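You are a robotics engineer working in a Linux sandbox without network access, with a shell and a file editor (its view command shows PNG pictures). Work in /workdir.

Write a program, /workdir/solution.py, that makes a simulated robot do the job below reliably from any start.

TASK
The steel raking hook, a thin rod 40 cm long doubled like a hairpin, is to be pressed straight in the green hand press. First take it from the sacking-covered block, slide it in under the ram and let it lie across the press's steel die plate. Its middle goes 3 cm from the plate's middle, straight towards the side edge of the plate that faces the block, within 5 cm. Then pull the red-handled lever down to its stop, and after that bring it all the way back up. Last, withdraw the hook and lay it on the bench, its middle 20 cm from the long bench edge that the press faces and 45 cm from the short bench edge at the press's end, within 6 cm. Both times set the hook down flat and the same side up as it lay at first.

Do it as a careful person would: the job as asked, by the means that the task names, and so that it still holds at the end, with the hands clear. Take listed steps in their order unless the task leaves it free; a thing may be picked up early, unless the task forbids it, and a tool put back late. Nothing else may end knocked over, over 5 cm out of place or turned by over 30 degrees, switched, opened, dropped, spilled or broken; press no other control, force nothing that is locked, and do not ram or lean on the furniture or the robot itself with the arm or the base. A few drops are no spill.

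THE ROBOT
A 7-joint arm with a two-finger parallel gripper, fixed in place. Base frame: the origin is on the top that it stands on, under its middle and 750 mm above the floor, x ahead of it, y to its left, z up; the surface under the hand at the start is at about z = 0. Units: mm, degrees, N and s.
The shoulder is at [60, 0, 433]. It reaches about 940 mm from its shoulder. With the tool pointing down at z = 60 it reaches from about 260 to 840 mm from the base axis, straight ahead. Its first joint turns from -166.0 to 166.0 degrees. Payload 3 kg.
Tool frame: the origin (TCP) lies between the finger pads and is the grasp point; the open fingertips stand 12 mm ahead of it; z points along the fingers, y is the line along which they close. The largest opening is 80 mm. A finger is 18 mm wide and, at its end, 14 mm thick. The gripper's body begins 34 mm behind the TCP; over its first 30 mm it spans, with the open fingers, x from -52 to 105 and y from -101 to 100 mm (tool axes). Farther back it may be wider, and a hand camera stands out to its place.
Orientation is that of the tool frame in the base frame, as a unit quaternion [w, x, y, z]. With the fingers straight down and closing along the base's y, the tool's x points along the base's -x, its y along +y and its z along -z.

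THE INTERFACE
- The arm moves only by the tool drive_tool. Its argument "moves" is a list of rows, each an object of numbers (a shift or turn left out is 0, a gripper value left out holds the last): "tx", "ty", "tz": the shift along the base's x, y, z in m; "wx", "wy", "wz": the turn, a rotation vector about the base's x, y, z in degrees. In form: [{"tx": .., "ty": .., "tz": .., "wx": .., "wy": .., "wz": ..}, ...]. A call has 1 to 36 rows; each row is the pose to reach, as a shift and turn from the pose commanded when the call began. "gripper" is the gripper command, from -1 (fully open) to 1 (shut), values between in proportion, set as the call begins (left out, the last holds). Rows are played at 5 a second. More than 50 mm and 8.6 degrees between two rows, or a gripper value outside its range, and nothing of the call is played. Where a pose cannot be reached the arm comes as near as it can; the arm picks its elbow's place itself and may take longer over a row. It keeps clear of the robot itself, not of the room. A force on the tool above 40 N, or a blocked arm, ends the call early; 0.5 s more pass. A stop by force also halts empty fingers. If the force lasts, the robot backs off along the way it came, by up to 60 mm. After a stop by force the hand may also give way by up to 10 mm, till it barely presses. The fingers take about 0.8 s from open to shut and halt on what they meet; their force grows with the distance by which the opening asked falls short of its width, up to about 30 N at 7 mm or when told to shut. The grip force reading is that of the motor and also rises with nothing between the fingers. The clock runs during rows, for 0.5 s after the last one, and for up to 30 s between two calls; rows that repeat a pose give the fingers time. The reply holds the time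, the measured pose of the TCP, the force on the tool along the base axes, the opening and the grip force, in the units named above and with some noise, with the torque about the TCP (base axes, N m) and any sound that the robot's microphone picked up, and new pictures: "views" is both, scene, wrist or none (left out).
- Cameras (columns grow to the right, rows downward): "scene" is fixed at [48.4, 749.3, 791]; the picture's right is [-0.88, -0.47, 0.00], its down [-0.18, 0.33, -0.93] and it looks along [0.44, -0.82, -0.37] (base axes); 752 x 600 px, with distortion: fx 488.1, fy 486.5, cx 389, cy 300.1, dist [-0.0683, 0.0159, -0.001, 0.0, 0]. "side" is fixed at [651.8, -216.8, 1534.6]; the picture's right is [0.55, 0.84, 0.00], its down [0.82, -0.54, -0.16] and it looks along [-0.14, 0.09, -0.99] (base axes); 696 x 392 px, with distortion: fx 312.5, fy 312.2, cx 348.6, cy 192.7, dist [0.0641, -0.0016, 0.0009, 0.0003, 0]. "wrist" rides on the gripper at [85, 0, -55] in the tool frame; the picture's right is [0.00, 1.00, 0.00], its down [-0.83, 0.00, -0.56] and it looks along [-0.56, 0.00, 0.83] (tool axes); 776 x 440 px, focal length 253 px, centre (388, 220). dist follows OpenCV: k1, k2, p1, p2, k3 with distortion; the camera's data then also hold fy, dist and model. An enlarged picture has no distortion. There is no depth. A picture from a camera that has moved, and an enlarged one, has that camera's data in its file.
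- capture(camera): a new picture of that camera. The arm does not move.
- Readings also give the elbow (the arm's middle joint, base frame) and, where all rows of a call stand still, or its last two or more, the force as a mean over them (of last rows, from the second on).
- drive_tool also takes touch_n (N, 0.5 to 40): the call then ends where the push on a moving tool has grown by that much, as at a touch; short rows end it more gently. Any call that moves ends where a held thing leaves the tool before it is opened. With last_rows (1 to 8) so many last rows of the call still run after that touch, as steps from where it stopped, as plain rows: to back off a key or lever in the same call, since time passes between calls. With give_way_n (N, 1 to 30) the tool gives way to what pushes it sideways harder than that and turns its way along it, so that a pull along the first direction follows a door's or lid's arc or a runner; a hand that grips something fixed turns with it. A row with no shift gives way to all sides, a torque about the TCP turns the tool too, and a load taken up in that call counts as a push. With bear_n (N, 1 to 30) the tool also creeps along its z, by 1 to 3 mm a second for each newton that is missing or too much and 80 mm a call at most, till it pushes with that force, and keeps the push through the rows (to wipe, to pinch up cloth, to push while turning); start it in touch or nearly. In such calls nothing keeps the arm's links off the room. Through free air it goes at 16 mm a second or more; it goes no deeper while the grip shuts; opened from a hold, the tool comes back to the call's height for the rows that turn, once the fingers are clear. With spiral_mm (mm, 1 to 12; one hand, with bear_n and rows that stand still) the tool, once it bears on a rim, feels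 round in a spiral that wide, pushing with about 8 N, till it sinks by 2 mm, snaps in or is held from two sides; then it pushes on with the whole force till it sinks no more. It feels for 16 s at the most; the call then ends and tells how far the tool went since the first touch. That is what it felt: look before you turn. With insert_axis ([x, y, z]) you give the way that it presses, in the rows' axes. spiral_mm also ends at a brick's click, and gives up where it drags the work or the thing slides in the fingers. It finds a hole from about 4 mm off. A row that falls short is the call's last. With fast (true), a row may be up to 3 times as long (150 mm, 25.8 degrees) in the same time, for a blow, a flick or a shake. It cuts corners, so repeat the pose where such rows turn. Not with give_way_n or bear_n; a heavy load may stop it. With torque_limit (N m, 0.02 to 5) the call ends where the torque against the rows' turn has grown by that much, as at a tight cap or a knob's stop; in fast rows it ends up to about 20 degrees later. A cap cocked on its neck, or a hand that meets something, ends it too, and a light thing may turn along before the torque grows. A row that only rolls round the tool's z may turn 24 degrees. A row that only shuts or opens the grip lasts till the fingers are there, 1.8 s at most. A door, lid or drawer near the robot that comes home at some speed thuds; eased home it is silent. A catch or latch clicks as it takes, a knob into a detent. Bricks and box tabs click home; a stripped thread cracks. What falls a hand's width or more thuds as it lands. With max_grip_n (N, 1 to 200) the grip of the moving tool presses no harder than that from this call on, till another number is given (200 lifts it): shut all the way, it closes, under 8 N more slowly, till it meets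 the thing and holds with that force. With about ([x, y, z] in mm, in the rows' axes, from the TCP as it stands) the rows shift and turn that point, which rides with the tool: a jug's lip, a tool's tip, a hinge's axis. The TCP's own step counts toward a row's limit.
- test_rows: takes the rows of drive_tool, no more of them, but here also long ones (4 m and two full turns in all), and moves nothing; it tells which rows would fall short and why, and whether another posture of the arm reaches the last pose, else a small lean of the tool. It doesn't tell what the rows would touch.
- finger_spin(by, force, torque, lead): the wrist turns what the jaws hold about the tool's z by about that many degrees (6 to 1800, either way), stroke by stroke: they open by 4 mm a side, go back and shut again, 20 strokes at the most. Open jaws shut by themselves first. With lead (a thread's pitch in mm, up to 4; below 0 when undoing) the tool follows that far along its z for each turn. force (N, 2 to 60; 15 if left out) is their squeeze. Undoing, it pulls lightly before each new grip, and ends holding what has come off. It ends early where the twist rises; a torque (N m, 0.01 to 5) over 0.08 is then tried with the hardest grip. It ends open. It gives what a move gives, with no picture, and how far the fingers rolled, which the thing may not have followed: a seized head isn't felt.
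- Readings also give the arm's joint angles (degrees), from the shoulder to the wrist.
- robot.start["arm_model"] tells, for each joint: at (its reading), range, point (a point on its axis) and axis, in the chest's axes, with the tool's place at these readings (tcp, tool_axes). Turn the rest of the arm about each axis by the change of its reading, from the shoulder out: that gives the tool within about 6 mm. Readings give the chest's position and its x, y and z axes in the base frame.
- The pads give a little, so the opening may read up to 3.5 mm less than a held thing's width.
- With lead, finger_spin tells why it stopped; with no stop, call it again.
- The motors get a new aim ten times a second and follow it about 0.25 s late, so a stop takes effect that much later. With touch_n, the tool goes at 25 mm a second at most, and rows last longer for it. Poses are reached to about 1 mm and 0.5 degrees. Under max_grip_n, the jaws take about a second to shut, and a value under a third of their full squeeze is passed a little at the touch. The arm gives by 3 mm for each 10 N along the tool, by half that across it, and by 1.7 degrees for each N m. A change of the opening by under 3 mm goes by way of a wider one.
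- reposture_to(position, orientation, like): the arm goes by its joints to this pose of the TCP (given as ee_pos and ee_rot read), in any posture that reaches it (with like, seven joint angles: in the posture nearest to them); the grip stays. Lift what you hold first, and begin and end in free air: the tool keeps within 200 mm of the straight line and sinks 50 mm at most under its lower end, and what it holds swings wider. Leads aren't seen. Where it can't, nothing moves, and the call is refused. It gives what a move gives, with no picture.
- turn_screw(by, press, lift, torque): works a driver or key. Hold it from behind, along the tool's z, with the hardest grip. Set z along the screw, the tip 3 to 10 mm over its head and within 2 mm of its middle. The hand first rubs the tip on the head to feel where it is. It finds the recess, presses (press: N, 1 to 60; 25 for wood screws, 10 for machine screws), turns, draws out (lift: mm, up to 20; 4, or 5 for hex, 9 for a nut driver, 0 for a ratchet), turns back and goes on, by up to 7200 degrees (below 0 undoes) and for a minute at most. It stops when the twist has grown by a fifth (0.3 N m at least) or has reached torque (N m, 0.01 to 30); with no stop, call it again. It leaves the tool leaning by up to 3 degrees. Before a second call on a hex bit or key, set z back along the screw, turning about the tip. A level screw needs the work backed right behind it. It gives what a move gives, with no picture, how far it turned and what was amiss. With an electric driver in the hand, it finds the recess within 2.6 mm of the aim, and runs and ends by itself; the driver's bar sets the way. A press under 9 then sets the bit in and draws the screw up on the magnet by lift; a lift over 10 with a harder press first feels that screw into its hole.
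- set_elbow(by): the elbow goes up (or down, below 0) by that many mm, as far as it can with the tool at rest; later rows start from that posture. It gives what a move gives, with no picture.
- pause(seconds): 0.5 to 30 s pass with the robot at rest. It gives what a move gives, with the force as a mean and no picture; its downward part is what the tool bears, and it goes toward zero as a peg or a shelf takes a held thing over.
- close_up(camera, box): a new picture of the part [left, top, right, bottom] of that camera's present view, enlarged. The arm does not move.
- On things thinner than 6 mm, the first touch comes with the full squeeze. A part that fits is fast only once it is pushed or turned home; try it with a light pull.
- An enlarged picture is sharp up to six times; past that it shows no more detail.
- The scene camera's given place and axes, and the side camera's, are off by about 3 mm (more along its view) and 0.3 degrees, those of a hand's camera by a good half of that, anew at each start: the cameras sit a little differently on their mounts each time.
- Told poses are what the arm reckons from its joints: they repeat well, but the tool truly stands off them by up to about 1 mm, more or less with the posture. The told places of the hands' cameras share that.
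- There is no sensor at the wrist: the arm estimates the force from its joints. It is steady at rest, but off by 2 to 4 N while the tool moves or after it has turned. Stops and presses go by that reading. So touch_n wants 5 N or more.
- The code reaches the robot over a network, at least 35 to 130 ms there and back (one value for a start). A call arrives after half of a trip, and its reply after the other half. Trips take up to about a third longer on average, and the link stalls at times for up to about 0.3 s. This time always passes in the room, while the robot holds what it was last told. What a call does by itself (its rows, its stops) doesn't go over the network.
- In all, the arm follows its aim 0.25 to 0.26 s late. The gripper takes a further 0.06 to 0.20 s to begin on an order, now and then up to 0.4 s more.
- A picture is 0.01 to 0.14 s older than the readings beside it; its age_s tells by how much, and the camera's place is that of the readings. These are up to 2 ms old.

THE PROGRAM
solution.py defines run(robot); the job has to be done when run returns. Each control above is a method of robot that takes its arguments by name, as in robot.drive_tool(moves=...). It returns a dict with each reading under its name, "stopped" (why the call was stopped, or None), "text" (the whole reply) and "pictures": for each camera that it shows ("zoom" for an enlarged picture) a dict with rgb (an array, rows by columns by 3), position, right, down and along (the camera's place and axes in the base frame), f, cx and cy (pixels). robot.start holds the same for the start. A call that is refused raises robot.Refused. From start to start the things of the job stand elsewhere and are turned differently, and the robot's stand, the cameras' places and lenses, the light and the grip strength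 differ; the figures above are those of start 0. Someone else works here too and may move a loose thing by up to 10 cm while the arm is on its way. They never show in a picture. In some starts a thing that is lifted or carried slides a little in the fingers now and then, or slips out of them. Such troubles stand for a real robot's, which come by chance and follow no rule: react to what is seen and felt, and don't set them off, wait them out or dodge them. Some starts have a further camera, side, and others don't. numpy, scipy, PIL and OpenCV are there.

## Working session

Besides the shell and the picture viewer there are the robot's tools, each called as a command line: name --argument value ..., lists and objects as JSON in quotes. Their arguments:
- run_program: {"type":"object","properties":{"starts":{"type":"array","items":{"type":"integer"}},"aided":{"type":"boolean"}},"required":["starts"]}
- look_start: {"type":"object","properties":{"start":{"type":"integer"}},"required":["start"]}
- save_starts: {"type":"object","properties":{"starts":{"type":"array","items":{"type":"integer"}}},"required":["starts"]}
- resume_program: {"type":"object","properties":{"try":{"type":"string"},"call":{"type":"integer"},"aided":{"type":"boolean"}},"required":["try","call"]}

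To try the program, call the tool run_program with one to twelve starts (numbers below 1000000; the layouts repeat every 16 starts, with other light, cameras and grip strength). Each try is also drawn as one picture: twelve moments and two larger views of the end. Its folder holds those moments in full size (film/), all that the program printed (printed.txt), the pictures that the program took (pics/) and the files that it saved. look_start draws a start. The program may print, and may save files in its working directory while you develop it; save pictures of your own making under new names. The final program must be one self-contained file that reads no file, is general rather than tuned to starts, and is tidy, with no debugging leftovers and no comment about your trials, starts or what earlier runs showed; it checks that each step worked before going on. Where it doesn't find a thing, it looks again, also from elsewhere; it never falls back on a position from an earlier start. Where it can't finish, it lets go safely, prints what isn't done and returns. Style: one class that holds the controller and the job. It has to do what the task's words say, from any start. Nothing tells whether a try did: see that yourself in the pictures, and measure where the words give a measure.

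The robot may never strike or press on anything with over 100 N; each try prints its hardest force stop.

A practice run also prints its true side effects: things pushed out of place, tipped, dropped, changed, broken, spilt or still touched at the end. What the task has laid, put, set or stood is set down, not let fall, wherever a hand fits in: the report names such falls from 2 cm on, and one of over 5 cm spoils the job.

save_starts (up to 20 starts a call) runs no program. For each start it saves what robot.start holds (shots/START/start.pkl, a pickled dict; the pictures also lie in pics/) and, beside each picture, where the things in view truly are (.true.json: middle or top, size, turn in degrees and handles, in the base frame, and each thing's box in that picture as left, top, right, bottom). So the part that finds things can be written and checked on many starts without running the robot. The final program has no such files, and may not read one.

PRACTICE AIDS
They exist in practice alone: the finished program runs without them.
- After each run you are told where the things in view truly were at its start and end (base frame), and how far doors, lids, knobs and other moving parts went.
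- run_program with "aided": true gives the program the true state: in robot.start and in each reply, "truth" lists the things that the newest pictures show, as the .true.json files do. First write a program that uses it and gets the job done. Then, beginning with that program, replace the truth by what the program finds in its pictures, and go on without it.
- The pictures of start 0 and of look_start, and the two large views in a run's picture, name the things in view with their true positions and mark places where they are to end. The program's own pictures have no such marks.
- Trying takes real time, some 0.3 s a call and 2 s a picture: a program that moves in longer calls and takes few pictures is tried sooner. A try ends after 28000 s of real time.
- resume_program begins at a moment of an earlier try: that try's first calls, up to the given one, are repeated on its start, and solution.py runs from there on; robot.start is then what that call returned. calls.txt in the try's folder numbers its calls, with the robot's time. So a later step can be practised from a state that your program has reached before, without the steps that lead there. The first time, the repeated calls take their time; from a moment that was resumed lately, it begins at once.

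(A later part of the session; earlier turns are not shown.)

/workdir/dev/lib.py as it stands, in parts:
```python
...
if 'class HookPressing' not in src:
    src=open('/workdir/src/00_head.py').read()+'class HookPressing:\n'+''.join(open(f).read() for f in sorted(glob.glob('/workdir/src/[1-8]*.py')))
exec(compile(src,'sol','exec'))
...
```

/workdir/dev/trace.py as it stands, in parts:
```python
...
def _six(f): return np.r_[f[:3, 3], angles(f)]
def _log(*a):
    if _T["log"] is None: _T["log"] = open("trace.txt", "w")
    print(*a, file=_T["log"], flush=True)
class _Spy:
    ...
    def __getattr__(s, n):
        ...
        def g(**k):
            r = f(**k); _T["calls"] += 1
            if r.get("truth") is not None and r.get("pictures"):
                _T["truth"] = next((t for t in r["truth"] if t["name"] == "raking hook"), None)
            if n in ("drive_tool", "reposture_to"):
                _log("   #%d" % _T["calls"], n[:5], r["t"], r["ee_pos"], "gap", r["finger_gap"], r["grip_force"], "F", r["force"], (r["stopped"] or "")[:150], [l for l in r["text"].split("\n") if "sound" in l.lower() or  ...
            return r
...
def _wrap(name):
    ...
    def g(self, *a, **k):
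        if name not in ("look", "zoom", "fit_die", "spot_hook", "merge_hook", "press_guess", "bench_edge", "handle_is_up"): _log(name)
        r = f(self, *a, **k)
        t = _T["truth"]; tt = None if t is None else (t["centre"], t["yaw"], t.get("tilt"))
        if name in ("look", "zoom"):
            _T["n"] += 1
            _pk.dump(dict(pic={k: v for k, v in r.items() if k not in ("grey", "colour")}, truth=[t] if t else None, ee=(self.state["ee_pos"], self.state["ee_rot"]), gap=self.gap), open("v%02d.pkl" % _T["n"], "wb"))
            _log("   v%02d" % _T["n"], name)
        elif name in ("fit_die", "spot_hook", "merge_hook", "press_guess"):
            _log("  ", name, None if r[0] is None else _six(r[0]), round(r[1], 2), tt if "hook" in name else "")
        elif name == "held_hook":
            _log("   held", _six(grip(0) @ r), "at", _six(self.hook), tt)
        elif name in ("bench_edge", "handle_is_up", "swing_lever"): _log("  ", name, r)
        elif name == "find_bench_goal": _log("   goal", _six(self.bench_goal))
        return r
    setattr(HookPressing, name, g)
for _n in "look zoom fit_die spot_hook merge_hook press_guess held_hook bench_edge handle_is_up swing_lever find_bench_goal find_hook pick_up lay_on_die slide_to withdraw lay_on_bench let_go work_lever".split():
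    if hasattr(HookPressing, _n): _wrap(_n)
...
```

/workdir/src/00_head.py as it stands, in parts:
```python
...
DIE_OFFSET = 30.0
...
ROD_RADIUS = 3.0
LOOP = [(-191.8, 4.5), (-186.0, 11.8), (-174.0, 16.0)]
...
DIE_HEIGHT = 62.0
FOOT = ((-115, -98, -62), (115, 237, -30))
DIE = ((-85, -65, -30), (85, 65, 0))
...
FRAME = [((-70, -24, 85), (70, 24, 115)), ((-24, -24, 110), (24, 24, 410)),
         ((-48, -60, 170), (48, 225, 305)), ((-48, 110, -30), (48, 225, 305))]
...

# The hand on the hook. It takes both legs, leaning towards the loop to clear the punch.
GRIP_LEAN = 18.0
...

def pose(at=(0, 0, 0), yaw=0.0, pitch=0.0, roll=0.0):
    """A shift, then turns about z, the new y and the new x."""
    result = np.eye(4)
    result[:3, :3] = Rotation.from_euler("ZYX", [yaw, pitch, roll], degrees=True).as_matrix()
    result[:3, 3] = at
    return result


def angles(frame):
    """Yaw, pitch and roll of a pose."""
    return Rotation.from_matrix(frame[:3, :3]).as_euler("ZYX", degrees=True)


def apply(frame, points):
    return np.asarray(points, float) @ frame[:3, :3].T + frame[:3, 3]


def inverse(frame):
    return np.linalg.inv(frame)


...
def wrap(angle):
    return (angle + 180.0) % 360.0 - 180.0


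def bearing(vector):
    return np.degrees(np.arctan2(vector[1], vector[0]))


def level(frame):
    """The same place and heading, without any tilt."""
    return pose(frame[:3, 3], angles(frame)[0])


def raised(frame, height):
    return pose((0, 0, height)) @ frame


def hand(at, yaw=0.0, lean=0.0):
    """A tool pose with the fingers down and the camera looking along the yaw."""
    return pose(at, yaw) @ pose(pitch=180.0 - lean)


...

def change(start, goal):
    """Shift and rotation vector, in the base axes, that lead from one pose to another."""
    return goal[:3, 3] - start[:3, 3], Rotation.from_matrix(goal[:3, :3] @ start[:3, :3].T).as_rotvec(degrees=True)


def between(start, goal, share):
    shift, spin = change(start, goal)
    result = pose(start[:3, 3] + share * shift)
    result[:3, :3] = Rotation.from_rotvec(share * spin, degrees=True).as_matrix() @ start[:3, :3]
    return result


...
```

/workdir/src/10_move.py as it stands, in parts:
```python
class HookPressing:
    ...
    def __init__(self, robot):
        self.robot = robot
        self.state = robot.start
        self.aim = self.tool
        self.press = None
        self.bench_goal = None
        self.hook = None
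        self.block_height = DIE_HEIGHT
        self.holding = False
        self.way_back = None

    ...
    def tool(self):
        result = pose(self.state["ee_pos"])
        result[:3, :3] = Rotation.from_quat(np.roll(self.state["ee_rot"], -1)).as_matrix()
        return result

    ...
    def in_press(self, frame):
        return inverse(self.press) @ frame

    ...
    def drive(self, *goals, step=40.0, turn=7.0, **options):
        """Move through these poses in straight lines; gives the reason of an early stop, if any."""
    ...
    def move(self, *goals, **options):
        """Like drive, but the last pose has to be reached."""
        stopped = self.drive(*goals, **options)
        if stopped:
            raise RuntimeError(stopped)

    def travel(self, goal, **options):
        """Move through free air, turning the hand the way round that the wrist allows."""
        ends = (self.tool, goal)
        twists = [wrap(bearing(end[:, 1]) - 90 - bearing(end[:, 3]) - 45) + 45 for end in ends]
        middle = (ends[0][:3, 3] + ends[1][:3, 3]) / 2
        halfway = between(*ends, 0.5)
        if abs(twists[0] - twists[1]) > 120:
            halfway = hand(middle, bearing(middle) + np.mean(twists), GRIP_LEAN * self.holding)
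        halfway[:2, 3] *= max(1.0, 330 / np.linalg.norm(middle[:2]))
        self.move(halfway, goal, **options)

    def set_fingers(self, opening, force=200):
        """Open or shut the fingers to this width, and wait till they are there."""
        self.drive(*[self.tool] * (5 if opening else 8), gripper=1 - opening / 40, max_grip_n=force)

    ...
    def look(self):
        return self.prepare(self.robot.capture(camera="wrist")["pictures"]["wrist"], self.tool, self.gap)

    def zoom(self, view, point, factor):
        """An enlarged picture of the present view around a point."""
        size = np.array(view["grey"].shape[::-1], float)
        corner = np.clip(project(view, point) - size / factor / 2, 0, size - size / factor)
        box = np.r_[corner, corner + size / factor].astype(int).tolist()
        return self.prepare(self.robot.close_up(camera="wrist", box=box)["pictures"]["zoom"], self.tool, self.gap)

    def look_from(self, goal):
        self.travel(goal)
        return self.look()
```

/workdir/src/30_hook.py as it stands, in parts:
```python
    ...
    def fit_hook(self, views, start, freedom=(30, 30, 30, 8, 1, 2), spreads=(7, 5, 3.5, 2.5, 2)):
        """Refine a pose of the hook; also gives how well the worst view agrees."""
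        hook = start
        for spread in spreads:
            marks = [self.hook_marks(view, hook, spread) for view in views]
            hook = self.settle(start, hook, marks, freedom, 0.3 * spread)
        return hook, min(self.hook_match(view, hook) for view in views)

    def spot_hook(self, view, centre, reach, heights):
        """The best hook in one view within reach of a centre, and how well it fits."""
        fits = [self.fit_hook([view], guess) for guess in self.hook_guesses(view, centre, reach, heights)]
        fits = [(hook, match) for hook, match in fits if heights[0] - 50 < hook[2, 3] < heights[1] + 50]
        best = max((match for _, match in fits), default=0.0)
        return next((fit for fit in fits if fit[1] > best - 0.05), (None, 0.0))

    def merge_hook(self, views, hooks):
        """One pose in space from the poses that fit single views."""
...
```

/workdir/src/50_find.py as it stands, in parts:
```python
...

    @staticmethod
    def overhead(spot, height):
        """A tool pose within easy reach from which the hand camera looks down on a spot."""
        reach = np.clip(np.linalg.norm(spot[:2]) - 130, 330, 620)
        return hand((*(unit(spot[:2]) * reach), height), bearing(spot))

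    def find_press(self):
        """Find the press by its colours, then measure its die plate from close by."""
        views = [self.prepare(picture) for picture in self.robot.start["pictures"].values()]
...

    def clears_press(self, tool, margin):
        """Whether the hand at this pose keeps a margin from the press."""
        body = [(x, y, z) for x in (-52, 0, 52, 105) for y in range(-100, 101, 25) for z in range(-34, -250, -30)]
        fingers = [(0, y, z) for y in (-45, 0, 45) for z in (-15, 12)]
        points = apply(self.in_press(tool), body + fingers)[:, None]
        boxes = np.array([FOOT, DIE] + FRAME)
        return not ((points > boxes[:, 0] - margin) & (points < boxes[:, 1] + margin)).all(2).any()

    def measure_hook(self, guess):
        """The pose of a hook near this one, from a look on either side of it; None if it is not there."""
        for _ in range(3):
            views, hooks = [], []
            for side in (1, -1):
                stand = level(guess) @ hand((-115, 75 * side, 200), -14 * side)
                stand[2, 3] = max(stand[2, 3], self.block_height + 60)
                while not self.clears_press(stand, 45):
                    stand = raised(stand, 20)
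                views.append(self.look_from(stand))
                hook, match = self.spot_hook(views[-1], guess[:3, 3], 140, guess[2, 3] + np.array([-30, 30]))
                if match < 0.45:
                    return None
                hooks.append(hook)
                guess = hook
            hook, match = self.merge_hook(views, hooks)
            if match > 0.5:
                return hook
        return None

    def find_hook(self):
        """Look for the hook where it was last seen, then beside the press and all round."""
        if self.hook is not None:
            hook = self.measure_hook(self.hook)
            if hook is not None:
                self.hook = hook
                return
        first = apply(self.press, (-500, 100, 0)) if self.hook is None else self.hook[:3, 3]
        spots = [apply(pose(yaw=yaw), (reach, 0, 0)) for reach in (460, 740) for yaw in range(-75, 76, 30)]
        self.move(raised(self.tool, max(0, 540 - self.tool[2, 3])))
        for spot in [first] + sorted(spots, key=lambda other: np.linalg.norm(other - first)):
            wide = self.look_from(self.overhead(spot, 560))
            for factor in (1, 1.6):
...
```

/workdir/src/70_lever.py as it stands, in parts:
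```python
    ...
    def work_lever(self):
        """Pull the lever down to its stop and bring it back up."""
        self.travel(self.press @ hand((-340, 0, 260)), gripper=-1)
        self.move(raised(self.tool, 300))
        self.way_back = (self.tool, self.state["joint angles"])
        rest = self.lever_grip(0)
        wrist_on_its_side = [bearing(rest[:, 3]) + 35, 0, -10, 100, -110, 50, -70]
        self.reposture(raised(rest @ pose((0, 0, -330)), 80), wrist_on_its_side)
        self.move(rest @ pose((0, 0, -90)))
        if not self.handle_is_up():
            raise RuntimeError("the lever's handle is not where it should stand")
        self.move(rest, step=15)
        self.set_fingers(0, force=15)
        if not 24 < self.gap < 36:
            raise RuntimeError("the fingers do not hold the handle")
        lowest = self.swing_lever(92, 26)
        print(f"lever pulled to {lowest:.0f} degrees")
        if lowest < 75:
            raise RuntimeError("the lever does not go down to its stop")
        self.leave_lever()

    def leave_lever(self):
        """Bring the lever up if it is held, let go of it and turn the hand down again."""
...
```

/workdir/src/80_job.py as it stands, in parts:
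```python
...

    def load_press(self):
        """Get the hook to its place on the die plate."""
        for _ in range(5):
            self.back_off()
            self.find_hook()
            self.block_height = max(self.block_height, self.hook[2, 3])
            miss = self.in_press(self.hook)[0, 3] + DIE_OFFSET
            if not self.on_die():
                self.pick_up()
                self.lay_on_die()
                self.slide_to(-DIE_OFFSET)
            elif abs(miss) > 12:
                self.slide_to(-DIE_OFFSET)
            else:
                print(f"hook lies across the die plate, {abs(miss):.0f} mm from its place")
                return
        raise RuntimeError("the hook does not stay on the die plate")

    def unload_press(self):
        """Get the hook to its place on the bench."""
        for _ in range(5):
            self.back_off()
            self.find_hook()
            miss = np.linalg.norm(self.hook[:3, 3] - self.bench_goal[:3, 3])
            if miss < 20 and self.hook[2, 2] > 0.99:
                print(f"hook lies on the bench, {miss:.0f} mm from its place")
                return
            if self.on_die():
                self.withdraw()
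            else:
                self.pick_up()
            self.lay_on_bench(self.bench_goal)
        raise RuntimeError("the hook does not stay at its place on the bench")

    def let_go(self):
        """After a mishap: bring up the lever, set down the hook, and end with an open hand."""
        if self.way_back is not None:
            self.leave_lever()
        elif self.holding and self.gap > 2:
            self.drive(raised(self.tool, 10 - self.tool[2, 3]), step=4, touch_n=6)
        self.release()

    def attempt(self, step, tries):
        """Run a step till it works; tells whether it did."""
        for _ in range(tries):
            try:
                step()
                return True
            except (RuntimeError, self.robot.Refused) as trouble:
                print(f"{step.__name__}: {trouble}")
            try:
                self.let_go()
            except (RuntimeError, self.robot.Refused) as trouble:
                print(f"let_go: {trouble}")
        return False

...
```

View /workdir/runs/011_start17/film.png

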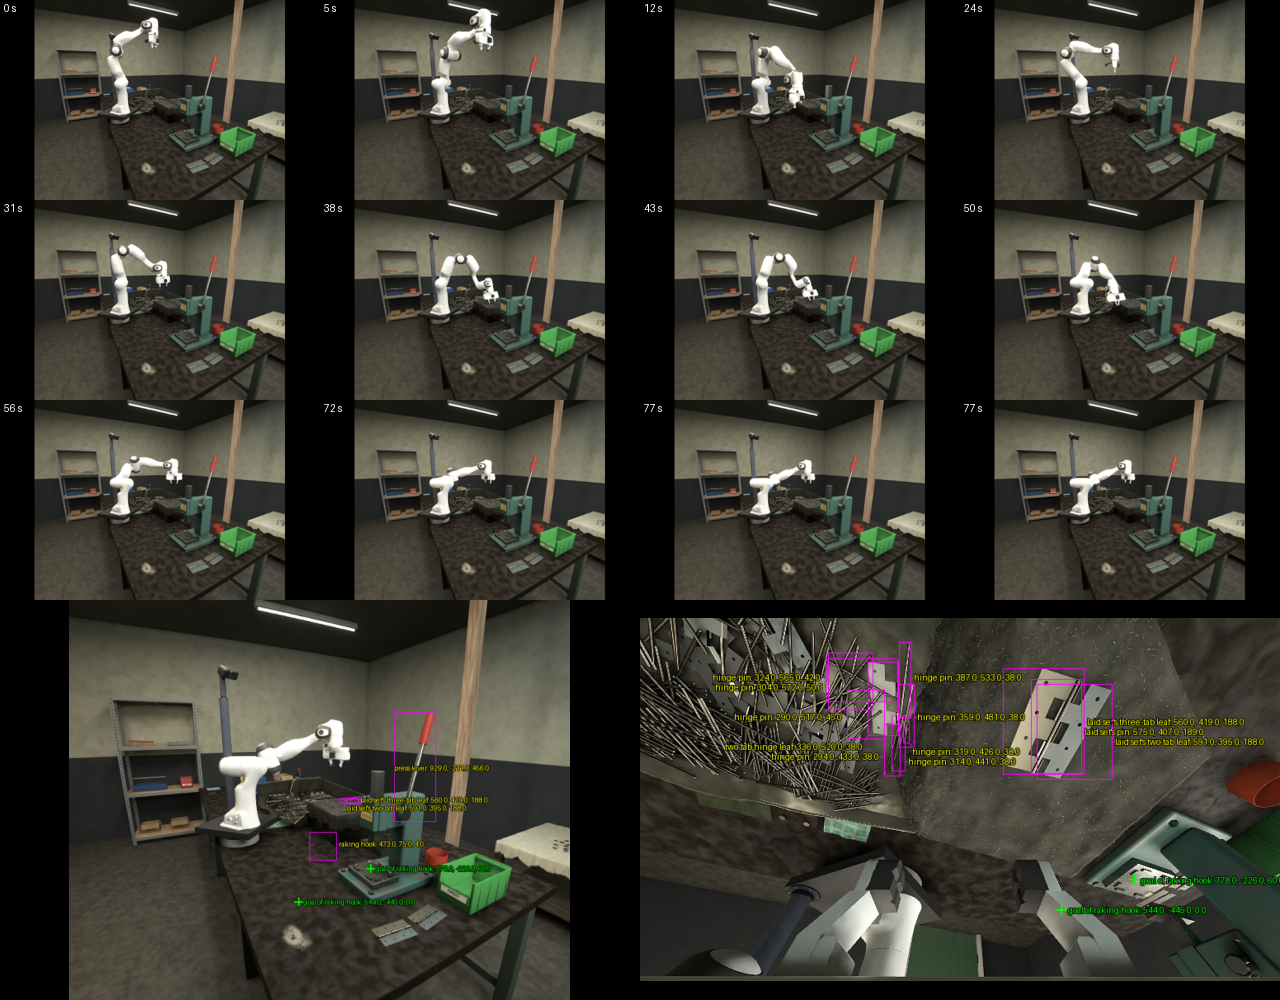

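View /workdir/runs/011_start20/film.png

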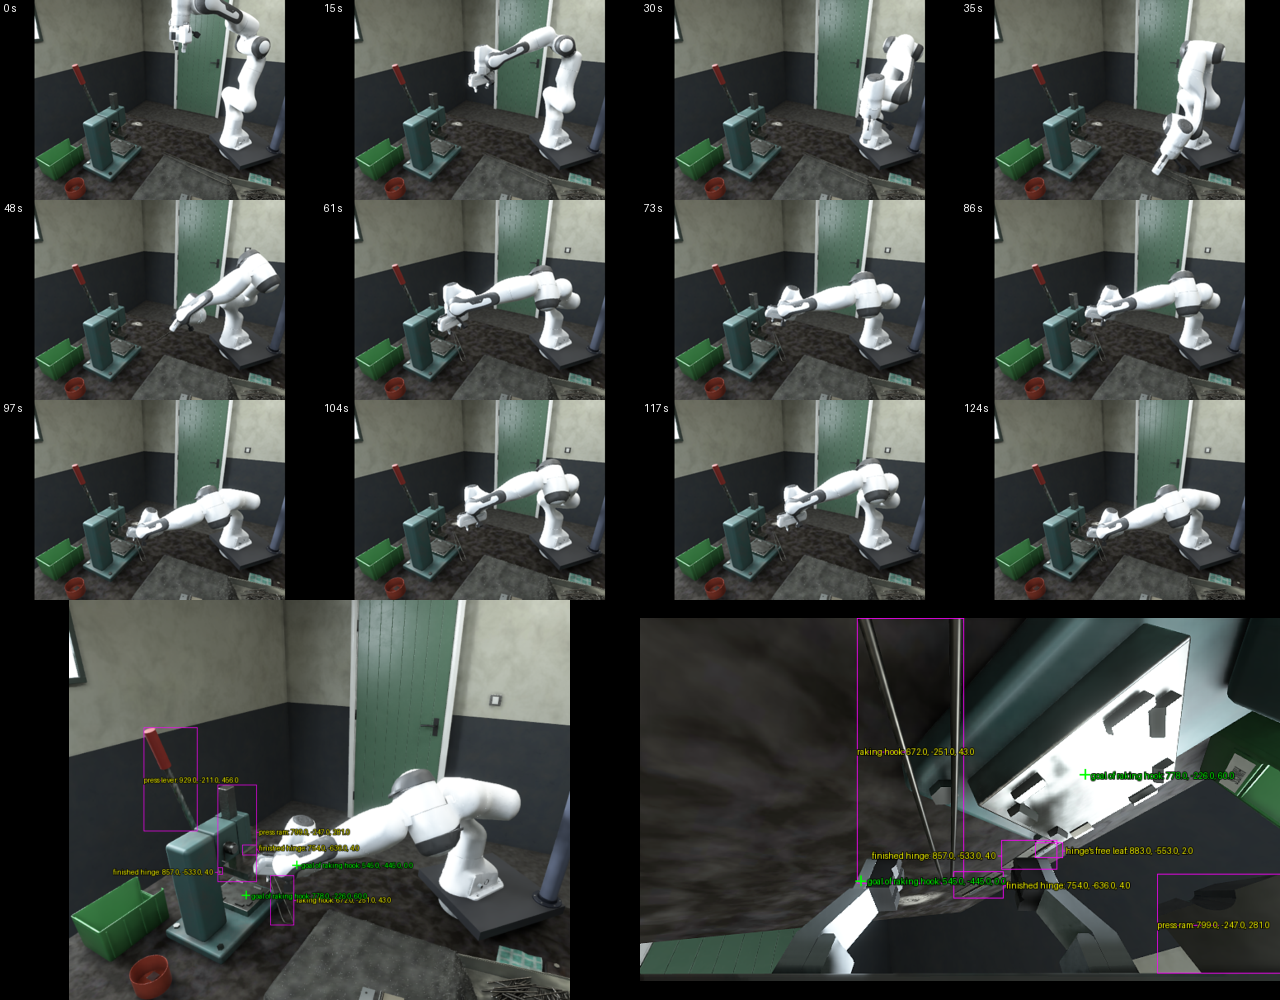

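```bash
cd /workdir; for s in 18 19 21 22 23 24; do echo == $s $(grep -m1 "gap 3[34]" runs/011_start$s/trace.txt | cut -c1-80); grep "   held" runs/011_start$s/trace.txt | cut -c1-140; done; cut -c1-200 runs/011_start24/trace.txt | sed -n '/^pick_up/,/^work_lever/p' | head -70
```

```text
== 18 #29 drive 43.6 [474.1, 263.3, 200.5] gap 33.2 30.4 F [0.3, 0.4, -0.8]
   held [36.6  0.4 -0.   0.1  0.   0.1] at [494.2 232.4 224.6 -58.1  -0.2   1.2] ([498.0, 234.0, 223.0], -57.0, 0)
   held [36.6  0.2 -0.4 -0.1  0.6  0. ] at [ 625.4 -312.7   91.6  -45.3    0.8   -0. ] ([630.0, -310.0, 89.0], -44.0, 2)
   held [36.6  0.4 -0.5 -0.1  0.7  0.1] at [ 746.6 -193.3   92.   -44.8    0.1    0.2] ([750.0, -190.0, 90.0], -43.0, 1)
   held [36.6  0.3  0.1 -0.3 -0.1  0.1] at [ 746.4 -193.4   91.7  -45.4   -0.2   -0.3] ([747.0, -188.0, 91.0], -44.0, 0)
   held [36.6  0.5  0.1 -0.2 -0.2  0.1] at [ 625.5 -314.    92.3  -45.4   -0.1    0.2] ([627.0, -309.0, 92.0], -44.0, 1)
   held [36.6 -0.  -0.  -0.5  0.  -0. ] at [ 553.2 -437.2   37.8  -45.1    0.2    0.1] ([555.0, -431.0, 38.0], -43.0, 1)
== 19 #27 drive 40.2 [493.6, 221.0, 199.6] gap 33.3 29.1 F [0.9, -0.5, -0.6]
   held [38.4  1.9  0.  -0.3 -0.   0.1] at [524.1 196.1 223.5 -41.7  -0.1  -0.5] ([525.0, 199.0, 222.0], -40.0, 0)
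   held [38.4  1.6 -1.4 -0.2  2.1  0.1] at [ 628.7 -312.9   90.   -44.8    2.     0.2] ([629.0, -310.0, 89.0], -43.0, 2)
   held [38.5  1.6 -2.4 -0.3  3.6  0.1] at [ 749.  -192.4   90.4  -44.7    1.7   -0.1] ([750.0, -190.0, 90.0], -43.0, 2)
   held [38.4  0.9 -0.  -0.8  0.   0.1] at [ 749.2 -192.    91.9  -46.     0.1    0.2] ([749.0, -188.0, 91.0], -44.0, 0)
   held [38.4  1.4 -0.7 -0.8  1.   0.1] at [ 628.5 -312.3   91.4  -44.8    0.8   -0. ] ([628.0, -309.0, 90.0], -43.0, 1)
   held [38.   0.8 -6.3 -0.8  9.4 -0.1] at [ 547.8 -441.7   32.1  -44.8    8.5   -0.3] ([548.0, -438.0, 31.0], -43.0, 8)
== 21 #27 drive 42.8 [414.9, 257.5, 199.5] gap 33.0 35.8 F [0.8, 0.7, 0.5]
   held [33.   0.8 -0.   0.1  0.   0.1] at [436.7 232.2 223.2 -50.9   0.   -0.3] ([440.0, 235.0, 223.0], -49.0, 0)
   held [33.   0.7 -0.1  0.1  0.1  0. ] at [ 623.5 -311.7   91.8  -44.5   -0.1    0.2] ([627.0, -309.0, 90.0], -43.0, 0)
   held [33.   0.4 -0.1  0.   0.2  0. ] at [ 743.2 -190.7   91.8  -44.6    0.2   -0.1] ([746.0, -187.0, 90.0], -43.0, 0)
   held [33.   0.5 -0.1 -0.1  0.1  0. ] at [ 744.3 -191.8   92.2  -45.    -0.1   -0.1] ([750.0, -191.0, 92.0], -43.0, 0)
   held [33.  -0.1  0.  -0.  -0.   0. ] at [ 622.9 -311.5   91.8  -44.9   -0.2   -0.1] ([628.0, -311.0, 92.0], -43.0, 0)
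   held [33.   0.2 -0.2 -0.   0.3 -0. ] at [ 551.2 -433.4   38.5  -44.9    0.3   -0.1] ([557.0, -432.0, 38.0], -43.0, 1)
== 22 #29 drive 44.2 [469.4, 212.7, 199.5] gap 33.1 43.2 F [-1.0, 0.4, -0.2]
   held [34.8 -1.6 -0.  -0.1  0.  -0.1] at [493.8 187.1 222.7 -43.7   0.    0.5] ([502.0, 188.0, 222.0], -42.0, 0)
   held [34.8 -1.6 -0.   0.   0.  -0. ] at [ 622.7 -312.9   91.6  -44.4    0.1    0.3] ([629.0, -313.0, 91.0], -43.0, 1)
   held [34.8 -1.9 -0.2 -0.   0.3 -0.1] at [ 742.2 -192.9   92.1  -45.1    0.2   -0.2] ([749.0, -192.0, 91.0], -43.0, 1)
   held [34.8 -0.8  0.2  1.2 -0.3 -0. ] at [ 741.5 -194.    92.2  -44.    -0.     0.2] ([747.0, -192.0, 92.0], -42.0, 0)
   held [34.8 -0.7  0.1  1.3 -0.2  0. ] at [ 622.9 -313.2   92.2  -44.8   -0.    -0.2] ([628.0, -312.0, 92.0], -43.0, 0)
   held [34.8 -1.1  0.   1.3 -0.  -0. ] at [ 539.8 -439.5   37.1  -45.2   -0.     0.3] ([545.0, -438.0, 37.0], -43.0, 0)
== 23 #29 drive 44.9 [472.9, 211.7, 200.8] gap 33.2 37.8 F [2.1, -1.6, 2.2]
   held [36.6 -0.6  0.2 -0.1 -0.3  0. ] at [498.5 185.6 223.6 -43.7  -0.    1. ] ([502.0, 190.0, 221.0], -42.0, 0)
   held [36.6 -0.9  0.1 -0.  -0.2 -0. ] at [ 626.2 -314.    92.   -44.8    0.3    0.2] ([630.0, -310.0, 90.0], -43.0, 1)
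   held [36.6 -0.6 -0.1 -0.   0.1 -0. ] at [ 745.5 -192.6   92.4  -44.6    0.1   -0.1] ([749.0, -189.0, 90.0], -43.0, 1)
   held [36.6 -0.5  0.1  0.  -0.2 -0. ] at [ 744.9 -193.6   91.3  -45.    -0.4    0.2] ([748.0, -190.0, 92.0], -43.0, 0)
   held [36.6 -0.3  0.1  0.2 -0.2  0. ] at [ 625.4 -312.6   92.   -44.9    0.2   -0. ] ([629.0, -309.0, 92.0], -43.0, 1)
   held [36.7 -0.8 -2.  -0.1  3.2 -0. ] at [ 552.1 -435.1   36.3  -45.     3.2   -0.1] ([555.0, -430.0, 36.0], -43.0, 3)
== 24 #28 drive 45.7 [449.6, 190.7, 196.5] gap 33.6 28.0 F [-0.1, -1.2, -1.6]
   held [38.4  1.   0.4 -0.5 -0.5  0.2] at [485.2 159.8 220.3 -45.9   0.2  11.5] ([480.0, 167.0, 223.0], -44.0, 12)
   held [38.4  0.9 -0.2 -0.5  0.2  0.1] at [ 629.5 -312.9   91.2  -44.6    0.6    0.2] ([624.0, -304.0, 94.0], -43.0, 1)
   held [38.4  0.9 -0.1 -0.4  0.2  0.1] at [ 748.7 -192.5   92.3  -44.7    0.2   -0.1] ([743.0, -184.0, 95.0], -43.0, 1)
   held [36.6  0.8  0.3 -0.5 -0.5  0.1] at [ 748.2 -189.9   92.1  -45.1   -0.4    0.2] ([748.0, -187.0, 92.0], -44.0, 0)
   held [36.6  1.   0.3 -0.4 -0.5  0.1] at [ 628.1 -313.1   92.6  -44.8    0.1    0. ] ([628.0, -310.0, 92.0], -43.0, 1)
   held [36.6  0.2  0.2 -0.5 -0.3  0. ] at [ 550.  -449.6   37.3  -44.9    0.3   -0.1] ([550.0, -445.0, 38.0], -43.0, 1)
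pick_up
   #22 drive 35.9 [449.7, 190.9, 275.3] gap 54.0 0.0 F [-1.6, 2.3, 0.9]  
   #23 drive 36.8 [450.7, 190.9, 276.0] gap 54.0 0.2 F [-2.1, 1.3, 0.5]  
   v12 look
   #25 drive 39.4 [449.5, 189.7, 219.6] gap 54.0 0.1 F [0.8, 1.9, 1.3]  
   #26 drive 42.3 [449.2, 191.3, 194.3] gap 54.0 0.0 F [-1.3, -1.1, 0.2] stopped in row 10: the force on the tool changed by as much as was asked; the commanded pose now lies on the row's line, as far
   #27 drive 43.1 [449.7, 190.7, 196.6] gap 54.0 0.1 F [-0.2, -1.4, -2.1]  
   #28 drive 45.7 [449.6, 190.7, 196.5] gap 33.6 28.0 F [-0.1, -1.2, -1.6]  
   #29 drive 47.8 [449.6, 190.6, 196.5] gap 53.6 0.0 F [0.1, -1.4, -1.7]  
   #30 drive 48.7 [456.1, 184.4, 196.0] gap 53.6 0.2 F [-0.7, -0.2, -0.4]  
   #31 drive 51.4 [456.2, 184.7, 196.2] gap 33.3 28.3 F [-0.4, -0.3, -1.1]  
   #32 drive 52.6 [456.0, 184.8, 231.3] gap 33.3 27.8 F [0.5, -1.9, -2.5]  
lay_on_die
held_hook
   v13 look
   held [38.4  1.   0.4 -0.5 -0.5  0.2] at [485.2 159.8 220.3 -45.9   0.2  11.5] ([480.0, 167.0, 223.0], -44.0, 12)
   #34 drive 54.1 [457.0, 186.0, 231.5] gap 33.3 27.2 F [-1.1, -0.3, -2.1]  
   #35 drive 58.0 [433.9, -121.9, 232.0] gap 33.3 27.5 F [0.4, 0.6, -2.5]  
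   #36 drive 61.8 [601.4, -286.9, 102.9] gap 33.3 27.8 F [-1.4, 0.7, -2.0]  
held_hook
   v14 look
   held [38.4  0.9 -0.2 -0.5  0.2  0.1] at [ 629.5 -312.9   91.2  -44.6    0.6    0.2] ([624.0, -304.0, 94.0], -43.0, 1)
   #38 drive 65.3 [720.6, -166.3, 103.8] gap 33.3 27.8 F [-1.3, -1.3, -1.9]  
held_hook
   v15 look
   held [38.4  0.9 -0.1 -0.4  0.2  0.1] at [ 748.7 -192.5   92.3  -44.7    0.2   -0.1] ([743.0, -184.0, 95.0], -43.0, 1)
   #40 drive 67.9 [729.3, -176.0, 75.9] gap 33.3 27.8 F [0.3, 0.8, -1.4]  
   #41 drive 69.8 [729.3, -175.8, 75.9] gap 54.3 0.1 F [-0.2, 0.6, -0.8]  
slide_to
   #42 drive 72.1 [705.7, -150.4, 77.1] gap 54.3 0.1 F [1.6, -1.6, 0.2]  
   #43 drive 74.7 [705.4, -150.6, 76.1] gap 34.7 29.1 F [-0.1, -0.1, 0.4]  
   #44 drive 77.5 [733.2, -177.2, 76.1] gap 34.7 27.8 F [-0.3, 2.1, -0.3] stopped in row 9: the force on the tool changed by as much as was asked; the commanded pose now lies on the row's line, as far
let_go
   #45 drive 78.6 [733.4, -177.1, 75.7] gap 34.7 28.1 F [-1.1, 2.4, 0.2] stopped in row 3: the force on the tool changed by as much as was asked; the commanded pose now lies on the row's line, as far 
   #46 drive 80.7 [733.4, -177.1, 75.7] gap 53.8 0.0 F [0.0, 0.6, 0.3]  
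   #47 drive 81.9 [714.9, -158.2, 81.1] gap 53.8 0.0 F [0.4, -0.5, 0.7]  
   #48 drive 83.6 [714.2, -158.9, 269.8] gap 53.8 0.2 F [1.6, 0.8, 1.6]  
find_hook
   #49 drive 85.1 [749.2, -87.2, 384.8] gap 53.8 0.0 F [1.6, -2.6, 1.1]  
   v16 look
   spot_hook [ 776.9 -221.7   59.6  -45.5    1.3   -1. ] 0.86 ([780.0, -220.0, 65.0], -44.0, 0)
   #51 drive 87.7 [642.8, -192.7, 259.7] gap 53.8 0.1 F [1.0, -0.8, 1.8]  
   v17 look
   spot_hook [ 776.7 -220.5   68.7  -45.1    0.3    0.4] 0.83 ([780.0, -220.0, 65.0], -44.0, 0)
   merge_hook [ 777.7 -220.1   66.1  -45.1    0.2    2.1] 0.83 ([780.0, -220.0, 65.0], -44.0, 0)
work_lever
```

```bash
cd /workdir; mkdir -p old; cp -r src old/src_cantilever; python - <<'E'
h=open('src/00_head.py').read()
a=h.index('# The hand on the hook'); b=h.index('def pose(')
h=h[:a]+'''# The hand takes both legs: at the balance point to carry the hook, further back to slide it.
BALANCE = -3.0
REAR = -100.0
OPENING = 60.0
TIP_GRIP = 9.0
DEEP_GRIP = 6.0

# The hook's middle in the press frame: x while the grip is changed, y and z on the way there.
OUTSIDE = -140.0
FORECOURT = -170.0
OVER_STOPS = 30.0


'''+h[b:]
a=h.index('def hand('); b=h.index('def change(')
h=h[:a]+'''def hand(at, yaw=0.0):
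    """A tool pose with the fingers down and the camera looking along the yaw."""
    return pose(at, yaw, 180.0)


def twist(tool):
    """The hand's heading against the arm's; the wrist allows about -115 to 205."""
    return wrap(bearing(tool[:, 1]) - bearing(tool[:, 3]) - 135.0) + 45.0


'''+h[b:]
open('src/00_head.py','w').write(h)

s=open('src/10_move.py').read()
a=s.index('    def travel('); b=s.index('    def set_fingers(')
s=s[:a]+'''    def travel(self, goal, **options):
        """Move through free air, round the base and the way round that the wrist allows."""
        halfway = between(self.aim, goal, 0.5)
        if abs(twist(goal) - twist(self.aim)) > 120:
            halfway = hand(halfway[:3, 3], bearing(halfway[:, 3]) + (twist(goal) + twist(self.aim)) / 2)
        halfway[:2, 3] *= max(1.0, 330 / np.linalg.norm(halfway[:2, 3]))
        self.move(halfway, goal, **options)

    def rise(self, height):
        """Go straight up, unless the tool is at least this high already."""
        if self.tool[2, 3] < height - 5:
            self.move(raised(self.tool, height - self.tool[2, 3]))

'''+s[b:]
s=s.replace("        self.holding = False\n","        self.held = None\n")
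open('src/10_move.py','w').write(s)

s=open('src/50_find.py').read()
a=s.index('    def clears_press(')
s=s[:a]+'''    def clears_press(self, tool, margin):
        """Whether the hand at this pose keeps a margin from the press."""
        body = [(x, y, z) for x in range(-52, 106, 26) for y in range(-100, 101, 25) for z in range(-34, -250, -20)]
        fingers = [(x, y, z) for x in (-9, 9) for y in (-45, -25, 25, 45) for z in (-15, 5)]
        points = apply(self.in_press(tool), body + fingers)[:, None]
        boxes = np.array([FOOT, DIE] + FRAME)
        return not ((points > boxes[:, 0] - margin) & (points < boxes[:, 1] + margin)).all(2).any()

    def view_point(self, hook, side):
        """A tool pose above one side of a hook, clear of the press and the block."""
        stand = level(hook) @ hand((-115, 75 * side, 200), -14 * side)
        if abs(twist(stand)) > 100:
            stand = level(hook) @ hand((115, 75 * side, 200), 180 + 14 * side)
        stand[:2, 3] *= np.clip(np.linalg.norm(stand[:2, 3]), 300, 780) / np.linalg.norm(stand[:2, 3])
        stand[2, 3] = max(stand[2, 3], self.block_height + 60)
        while not self.clears_press(stand, 40):
            stand = raised(stand, 20)
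        return stand

    def measure_hook(self, guess):
        """The pose of a hook near this one, from a look on either side of it; None if it is not there."""
        for _ in range(3):
            views, hooks = [], []
            for side in (1, -1):
                stand = self.view_point(guess, side)
                self.rise(stand[2, 3])
                views.append(self.look_from(raised(stand, max(0, self.tool[2, 3] - stand[2, 3] - 150))))
                hook, match = self.spot_hook(self.seen_from(views[-1], guess), (0, 0), 140, (-30, 30))
                if match < 0.55:
                    return None
                hooks.append(guess @ hook)
                guess = hooks[-1]
            hook, match = self.merge_hook(views, hooks)
            if match > 0.55:
                return hook
        return None

    def search_hook(self):
        """Look for the hook from high up: round its last place or beside the press, then all round."""
        first = apply(self.press, (-500, 100, 0)) if self.hook is None else self.hook[:3, 3]
        spots = [apply(pose(yaw=yaw), (reach, 0, 0)) for reach in (460, 740) for yaw in range(-75, 76, 30)]
        for spot in [first] + sorted(spots, key=lambda other: np.linalg.norm(other - first)):
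            self.rise(540)
            wide = self.look_from(self.overhead(spot, 560))
            guess, match = self.spot_hook(wide, spot, 250, (ROD_RADIUS, 250))
            if match < 0.65:
                guess, match = self.spot_hook(self.zoom(wide, (*spot[:2], 100), 1.6), spot, 250, (ROD_RADIUS, 250))
            hook = self.measure_hook(guess) if match > 0.55 else None
            if hook is not None:
                return hook
        raise RuntimeError("the hook is nowhere to be seen")

    def find_hook(self):
        hook = None if self.hook is None else self.measure_hook(self.hook)
        self.hook = self.search_hook() if hook is None else hook
'''
s=s.replace("self.move(raised(self.tool, 300))","self.rise(600)")
open('src/50_find.py','w').write(s)

s=open('src/20_see.py').read()
s=s.replace('''    @staticmethod
    def profiles(''','''    @staticmethod
    def seen_from(view, frame):
        """The same view with its camera given in another frame."""
        axes = {key: view[key] @ frame[:3, :3] for key in ("right", "down", "along")}
        return {**view, **axes, "position": apply(inverse(frame), view["position"])}

    @staticmethod
    def profiles(''')
open('src/20_see.py','w').write(s)
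E
cat > src/60_hook.py <<'E'

    # ------------------------------------------------------------ handling the hook

    def resting(self, x, y=0.0, yaw=0.0, share=1.0):
        """The hook on the die plate with its middle at x.

        Too far out to balance there, it slopes from the plate's edge down to the bench;
        share is the part of that slope that it has.
        """
        edge = DIE[0][0]
        slope = np.degrees(np.arcsin(DIE_HEIGHT / (edge - x - LOOP[0][0]))) if x + BALANCE < edge else 0.0
        return self.press @ pose((edge, y, 0), yaw, -slope * share) @ pose((x - edge, 0, ROD_RADIUS))

    def place_on_die(self):
        """The arguments of resting that fit the hook, or None if it does not rest between the stops."""
        hook = self.in_press(self.hook)
        along = (DIE[0][0] - hook[0, 3]) / max(hook[0, 0], 0.5)
        place = (DIE[0][0] - along, apply(hook, (along, 0, 0))[1], angles(hook)[0])
        if not (-120 < along < 150 and abs(place[1]) < 14 and abs(place[2]) < 7):
            return None
        shift, spin = np.linalg.norm(change(self.resting(*place), self.hook), axis=1)
        return place if shift < 15 and spin < 9 else None

    def check_grip(self):
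        if not 25 < self.gap < 42:
            raise RuntimeError("the fingers do not hold both legs of the hook")

    def take(self, along):
        """Come down on the hook and shut the fingers on both its legs at this place."""
        place = self.place_on_die()
        hook = self.hook if place is None else self.resting(*place)
        grip = hand((along, 0, TIP_GRIP if place is None else DEEP_GRIP))
        if not self.clears_press(hook @ grip, 3):
            raise RuntimeError("the press is in the way of the hand")
        self.travel(raised(hook @ grip, max(70, self.block_height + 50 - hook[2, 3])), gripper=1 - OPENING / 40)
        self.move(raised(hook @ grip, 70), touch_n=15)
        seen, match = self.fit_hook([self.look()], self.hook, (1, 5, 4, 2, 0.5, 1))
        if match < 0.6 or np.linalg.norm(seen[:3, 3] - self.hook[:3, 3]) > 14:
            raise RuntimeError("the hook has moved")
        if place is None:
            hook = seen
        self.move(raised(hook @ grip, 18), touch_n=10)
        if place is None:
            self.drive(raised(hook @ grip, -7), step=3, touch_n=6)
            self.move(raised(self.tool, (OPENING - 32) / 2 * abs(hook[2, 1])))
        else:
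            self.move(hook @ grip, step=4, touch_n=10)
        self.set_fingers(0)
        self.check_grip()
        self.held = inverse(grip)
        self.hook = self.tool @ self.held

    def watch_held(self):
        """See how the hook, held at its balance point, now sits in the fingers."""
        view = self.look()
        pinch = self.hook @ pose((BALANCE, 0, 0))
        for droop in (0, 4, -4, 8, -8):
            start = pinch @ pose(pitch=droop) @ pose((-BALANCE, 0, 0))
            hook, match = self.fit_hook([view], start, (0.5, 3, 3, 2, 5, 2), (3.5, 2.5, 2, 2))
            if match > 0.75:
                self.hook = hook @ pose((0, 0, -apply(inverse(pinch) @ hook, (BALANCE, 0, 0))[2]))
                self.held = inverse(self.tool) @ self.hook
                break
        if match <= 0.75 or abs((self.held[:3, 0] @ (0, 0, 1))) > 0.12:
            raise RuntimeError("the hook hangs askew in the fingers")

    def carry(self, *goals, step=25.0, **options):
        """Move the held hook through these poses of its own."""
        try:
            self.move(*[goal @ inverse(self.held) for goal in goals], step=step, turn=step / 5, **options)
        finally:
            self.hook = self.tool @ self.held
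        self.check_grip()

    def set_down(self, goal):
        """Lower the held hook to this pose till it is felt to rest, and let go."""
        self.carry(raised(goal, 12), step=10)
        self.drive(raised(goal, -3) @ inverse(self.held), step=3, touch_n=6)
        self.hook = self.tool @ self.held
        if self.hook[2, 3] > goal[2, 3] + 8:
            raise RuntimeError("something is in the way under the hook")
        self.release()

    def release(self):
        self.set_fingers(OPENING)
        self.held = None

    def fetch(self):
        """Take the hook at its balance point and bring it, level, to the front of the press."""
        from_die = self.place_on_die() is not None
        self.take(BALANCE)
        x = self.in_press(self.hook)[0, 3]
        if from_die:
            self.carry(self.press @ pose((x, 0, OVER_STOPS)), step=8)
            self.watch_held()
            self.carry(self.press @ pose((x, FORECOURT, OVER_STOPS)), step=20)
            return
        self.carry(raised(self.hook, 30), step=12)
        self.watch_held()
        height = max(self.hook[2, 3], self.block_height + 30)
        self.carry(raised(level(self.hook), height - self.hook[2, 3]))
        over = self.press @ pose((-310, FORECOURT, height - DIE_HEIGHT))
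        self.carry(between(self.hook, over, 0.5), over, self.press @ pose((OUTSIDE, FORECOURT, OVER_STOPS)))

    def rest_on_die(self):
        """Bring the hook's tips in under the ram and rest it on the plate's edge, to change the grip."""
        self.watch_held()
        self.carry(self.press @ pose((OUTSIDE, FORECOURT, OVER_STOPS)), self.press @ pose((OUTSIDE, 0, OVER_STOPS)))
        self.watch_held()
        self.set_down(self.resting(OUTSIDE))

    def slide_in(self):
        """Hold the hook near its loop, lift that end level and slide it to its place."""
        x, y, yaw = self.place_on_die()
        self.take(min(REAR, REAR - DIE_OFFSET - x))
        self.carry(self.resting(x, y / 2, yaw / 2, 0.5), raised(self.resting(x, share=0), 1), step=8)
        self.carry(raised(self.resting(-DIE_OFFSET), 0.5), step=5, touch_n=12)
        self.release()

    def slide_out(self):
        """Hold the hook near its loop, draw it out from under the ram and lower that end to the bench."""
        self.take(min(REAR, REAR - DIE_OFFSET - self.place_on_die()[0]))
        self.carry(raised(self.resting(OUTSIDE, share=0), 1), step=5, touch_n=12)
        self.carry(self.resting(OUTSIDE, share=0.5), self.resting(OUTSIDE), step=6)
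        self.release()

    def lay_on_bench(self, goal):
        self.carry(raised(goal, self.hook[2, 3] - goal[2, 3]), raised(goal, 35))
        self.watch_held()
        self.set_down(goal)
E
python - <<'E'
s=open('/workdir/src/80_job.py').read()
a=s.index('    def load_press('); b=s.index('    def attempt(')
s=s[:a]+'''    def load_press(self):
        """Get the hook to its place on the die plate, from wherever it is seen to lie."""
        for _ in range(6):
            self.find_hook()
            self.block_height = max(self.block_height, self.hook[2, 3])
            place = self.place_on_die()
            if place is None:
                self.fetch()
                self.rest_on_die()
            elif abs(place[0] + DIE_OFFSET) > 15:
                self.slide_in()
            else:
                print(f"hook lies across the die plate, {abs(place[0] + DIE_OFFSET):.0f} mm from its place")
                return
        raise RuntimeError("the hook does not stay on the die plate")

    def unload_press(self):
        """Get the hook to its place on the bench, from wherever it is seen to lie."""
        for _ in range(6):
            self.find_hook()
            place = self.place_on_die()
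            miss = np.linalg.norm(self.hook[:3, 3] - self.bench_goal[:3, 3])
            if place is not None and place[0] > OUTSIDE + 12:
                self.slide_out()
            elif miss > 25 or self.hook[2, 2] < 0.99:
                self.fetch()
                self.lay_on_bench(self.bench_goal)
            else:
                print(f"hook lies on the bench, {miss:.0f} mm from its place")
                return
        raise RuntimeError("the hook does not stay at its place on the bench")

    def let_go(self):
        """After a mishap: bring up the lever, set down the hook, and lift the open hand clear."""
        if self.way_back is not None:
            self.leave_lever()
        elif self.held is not None and self.gap > 2:
            self.drive(raised(self.tool, 5 - self.tool[2, 3]), step=4, touch_n=6)
        self.release()
        self.rise(self.block_height + 80)

'''+s[b:]
open('/workdir/src/80_job.py','w').write(s)
s=open('/workdir/src/70_lever.py').read()
s=s.replace("self.move(raised(self.tool, 300))","self.rise(620)")
open('/workdir/src/70_lever.py','w').write(s)
s=open('/workdir/dev/trace.py').read()
s=s.replace('''"F", r["force"],''','''"F", r["force"], "el", round(r["elbow"][2]), np.round(r["joint angles"]).astype(int),''').replace("[:150]","[:60]")
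s=s.replace('''name == "held_hook"''','''name == "watch_held"''').replace("_six(grip(0) @ r)","_six(hand((0, 0, 0)) @ self.held)")
s=s.replace("held_hook bench_edge","watch_held bench_edge").replace("pick_up lay_on_die slide_to withdraw","take fetch rest_on_die slide_in slide_out pull_clear")
s=s.replace('''_log("  ", name, None if r[0] is None else _six(r[0]),''','''_log("  ", name, None if r[0] is None else _six(r[0]),''')
open('/workdir/dev/trace.py','w').write(s)
E
sh dev/mk.sh
```

```text
(no output)
```

run_program --starts '[17,20]' --aided true

```text
start 17: the program ran to its end; ended at 172 s after 118 calls; force stops 0; side effects: none; picture: runs/012_start17/film.png
truly, at the start (base frame, mm): raking hook middle [585.0, 250.0, 188.0], turned -43.0 degrees; press die top [799.0, -247.0, 62.0], turned -45.0 degrees; press lever middle [929.0, -211.0, 456.0], turned to -0.0 degrees (shut 0.0, open 85.0); bench's press end top [516.0, -474.0, 0.0], turned -45.0 degrees
truly, at the end (base frame, mm): raking hook middle [580.0, 245.0, 188.0], turned -43.0 degrees; press die top [799.0, -247.0, 62.0], turned -45.0 degrees; press lever middle [929.0, -211.0, 456.0], turned to -0.0 degrees (shut 0.0, open 85.0); bench's press end top [516.0, -474.0, 0.0], turned -45.0 degrees; laid set's two-tab leaf middle [591.0, 395.0, 188.0], turned 53.0 degrees; laid set's pin middle [575.0, 407.0, 189.0], turned 53.0 degrees; laid set's three-tab leaf middle [560.0, 419.0, 188.0], turned -127.0 degrees; hinge pin middle [387.0, 533.0, 38.0], turned -129.0 degrees; two-tab hinge leaf middle [336.0, 520.0, 38.0], turned -122.0 degrees
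truly, parts that move: press lever turns from 0 (shut) to 85 (open) degrees: -0 at the start, -0 to -0 on the way, -0 at the end; press ram slides from 0 (shut) to 86 (open) mm: -0 at the start, -0 to -0 on the way, -0 at the end
load_press: the hook hangs askew in the fingers
load_press: the hook hangs askew in the fingers
load_press: the hook hangs askew in the fingers
load_press: the hook hangs askew in the fingers
load_press: the hook hangs askew in the fingers
load_press: the hook hangs askew in the fingers
not done: lay the hook across the die plate; pull the lever down and bring it back up; lay the hook on the bench

start 20: the program ran to its end; ended at 223 s after 118 calls; force stops 1, the hardest at 40 N; side effects: none; picture: runs/012_start20/film.png
truly, at the start (base frame, mm): raking hook middle [457.0, 208.0, 188.0], turned -51.0 degrees; press die top [799.0, -247.0, 62.0], turned -45.0 degrees; press lever middle [929.0, -211.0, 456.0], turned to -0.0 degrees (shut 0.0, open 85.0); bench's press end top [516.0, -474.0, 0.0], turned -45.0 degrees
truly, at the end (base frame, mm): raking hook middle [448.0, 203.0, 188.0], turned -51.0 degrees; press die top [799.0, -247.0, 62.0], turned -45.0 degrees; press lever middle [929.0, -211.0, 456.0], turned to -0.0 degrees (shut 0.0, open 85.0); bench's press end top [516.0, -474.0, 0.0], turned -45.0 degrees; laid set's pin middle [575.0, 408.0, 189.0], turned 53.0 degrees; laid set's two-tab leaf middle [591.0, 396.0, 188.0], turned 53.0 degrees; laid set's three-tab leaf middle [560.0, 420.0, 188.0], turned -127.0 degrees; hinge pin middle [175.0, 366.0, 48.0], turned -23.0 degrees; hinge pin middle [180.0, 368.0, 38.0], turned 25.0 degrees; hinge pin middle [174.0, 374.0, 38.0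], turned 26.0 degrees; hinge pin middle [188.0, 403.0, 42.0], turned 7.0 degrees; hinge pin middle [163.0, 383.0, 53.0], turned -20.0 degrees; hinge pin middle [160.0, 365.0, 43.0], turned 4.0 degrees; hinge pin middle [169.0, 384.0, 43.0], turned 5.0 degrees; hinge pin middle [175.0, 395.0, 42.0], turned 7.0 degrees; hinge pin middle [166.0, 379.0, 38.0], turned 27.0 degrees
truly, parts that move: press lever turns from 0 (shut) to 85 (open) degrees: -0 at the start, -0 to -0 on the way, -0 at the end; press ram slides from 0 (shut) to 86 (open) mm: -0 at the start, -0 to -0 on the way, -0 at the end
load_press: the hook hangs askew in the fingers
load_press: the hook hangs askew in the fingers
load_press: the hook hangs askew in the fingers
load_press: the hook hangs askew in the fingers
load_press: the hook hangs askew in the fingers
load_press: the hook hangs askew in the fingers
not done: lay the hook across the die plate; pull the lever down and bring it back up; lay the hook on the bench
```

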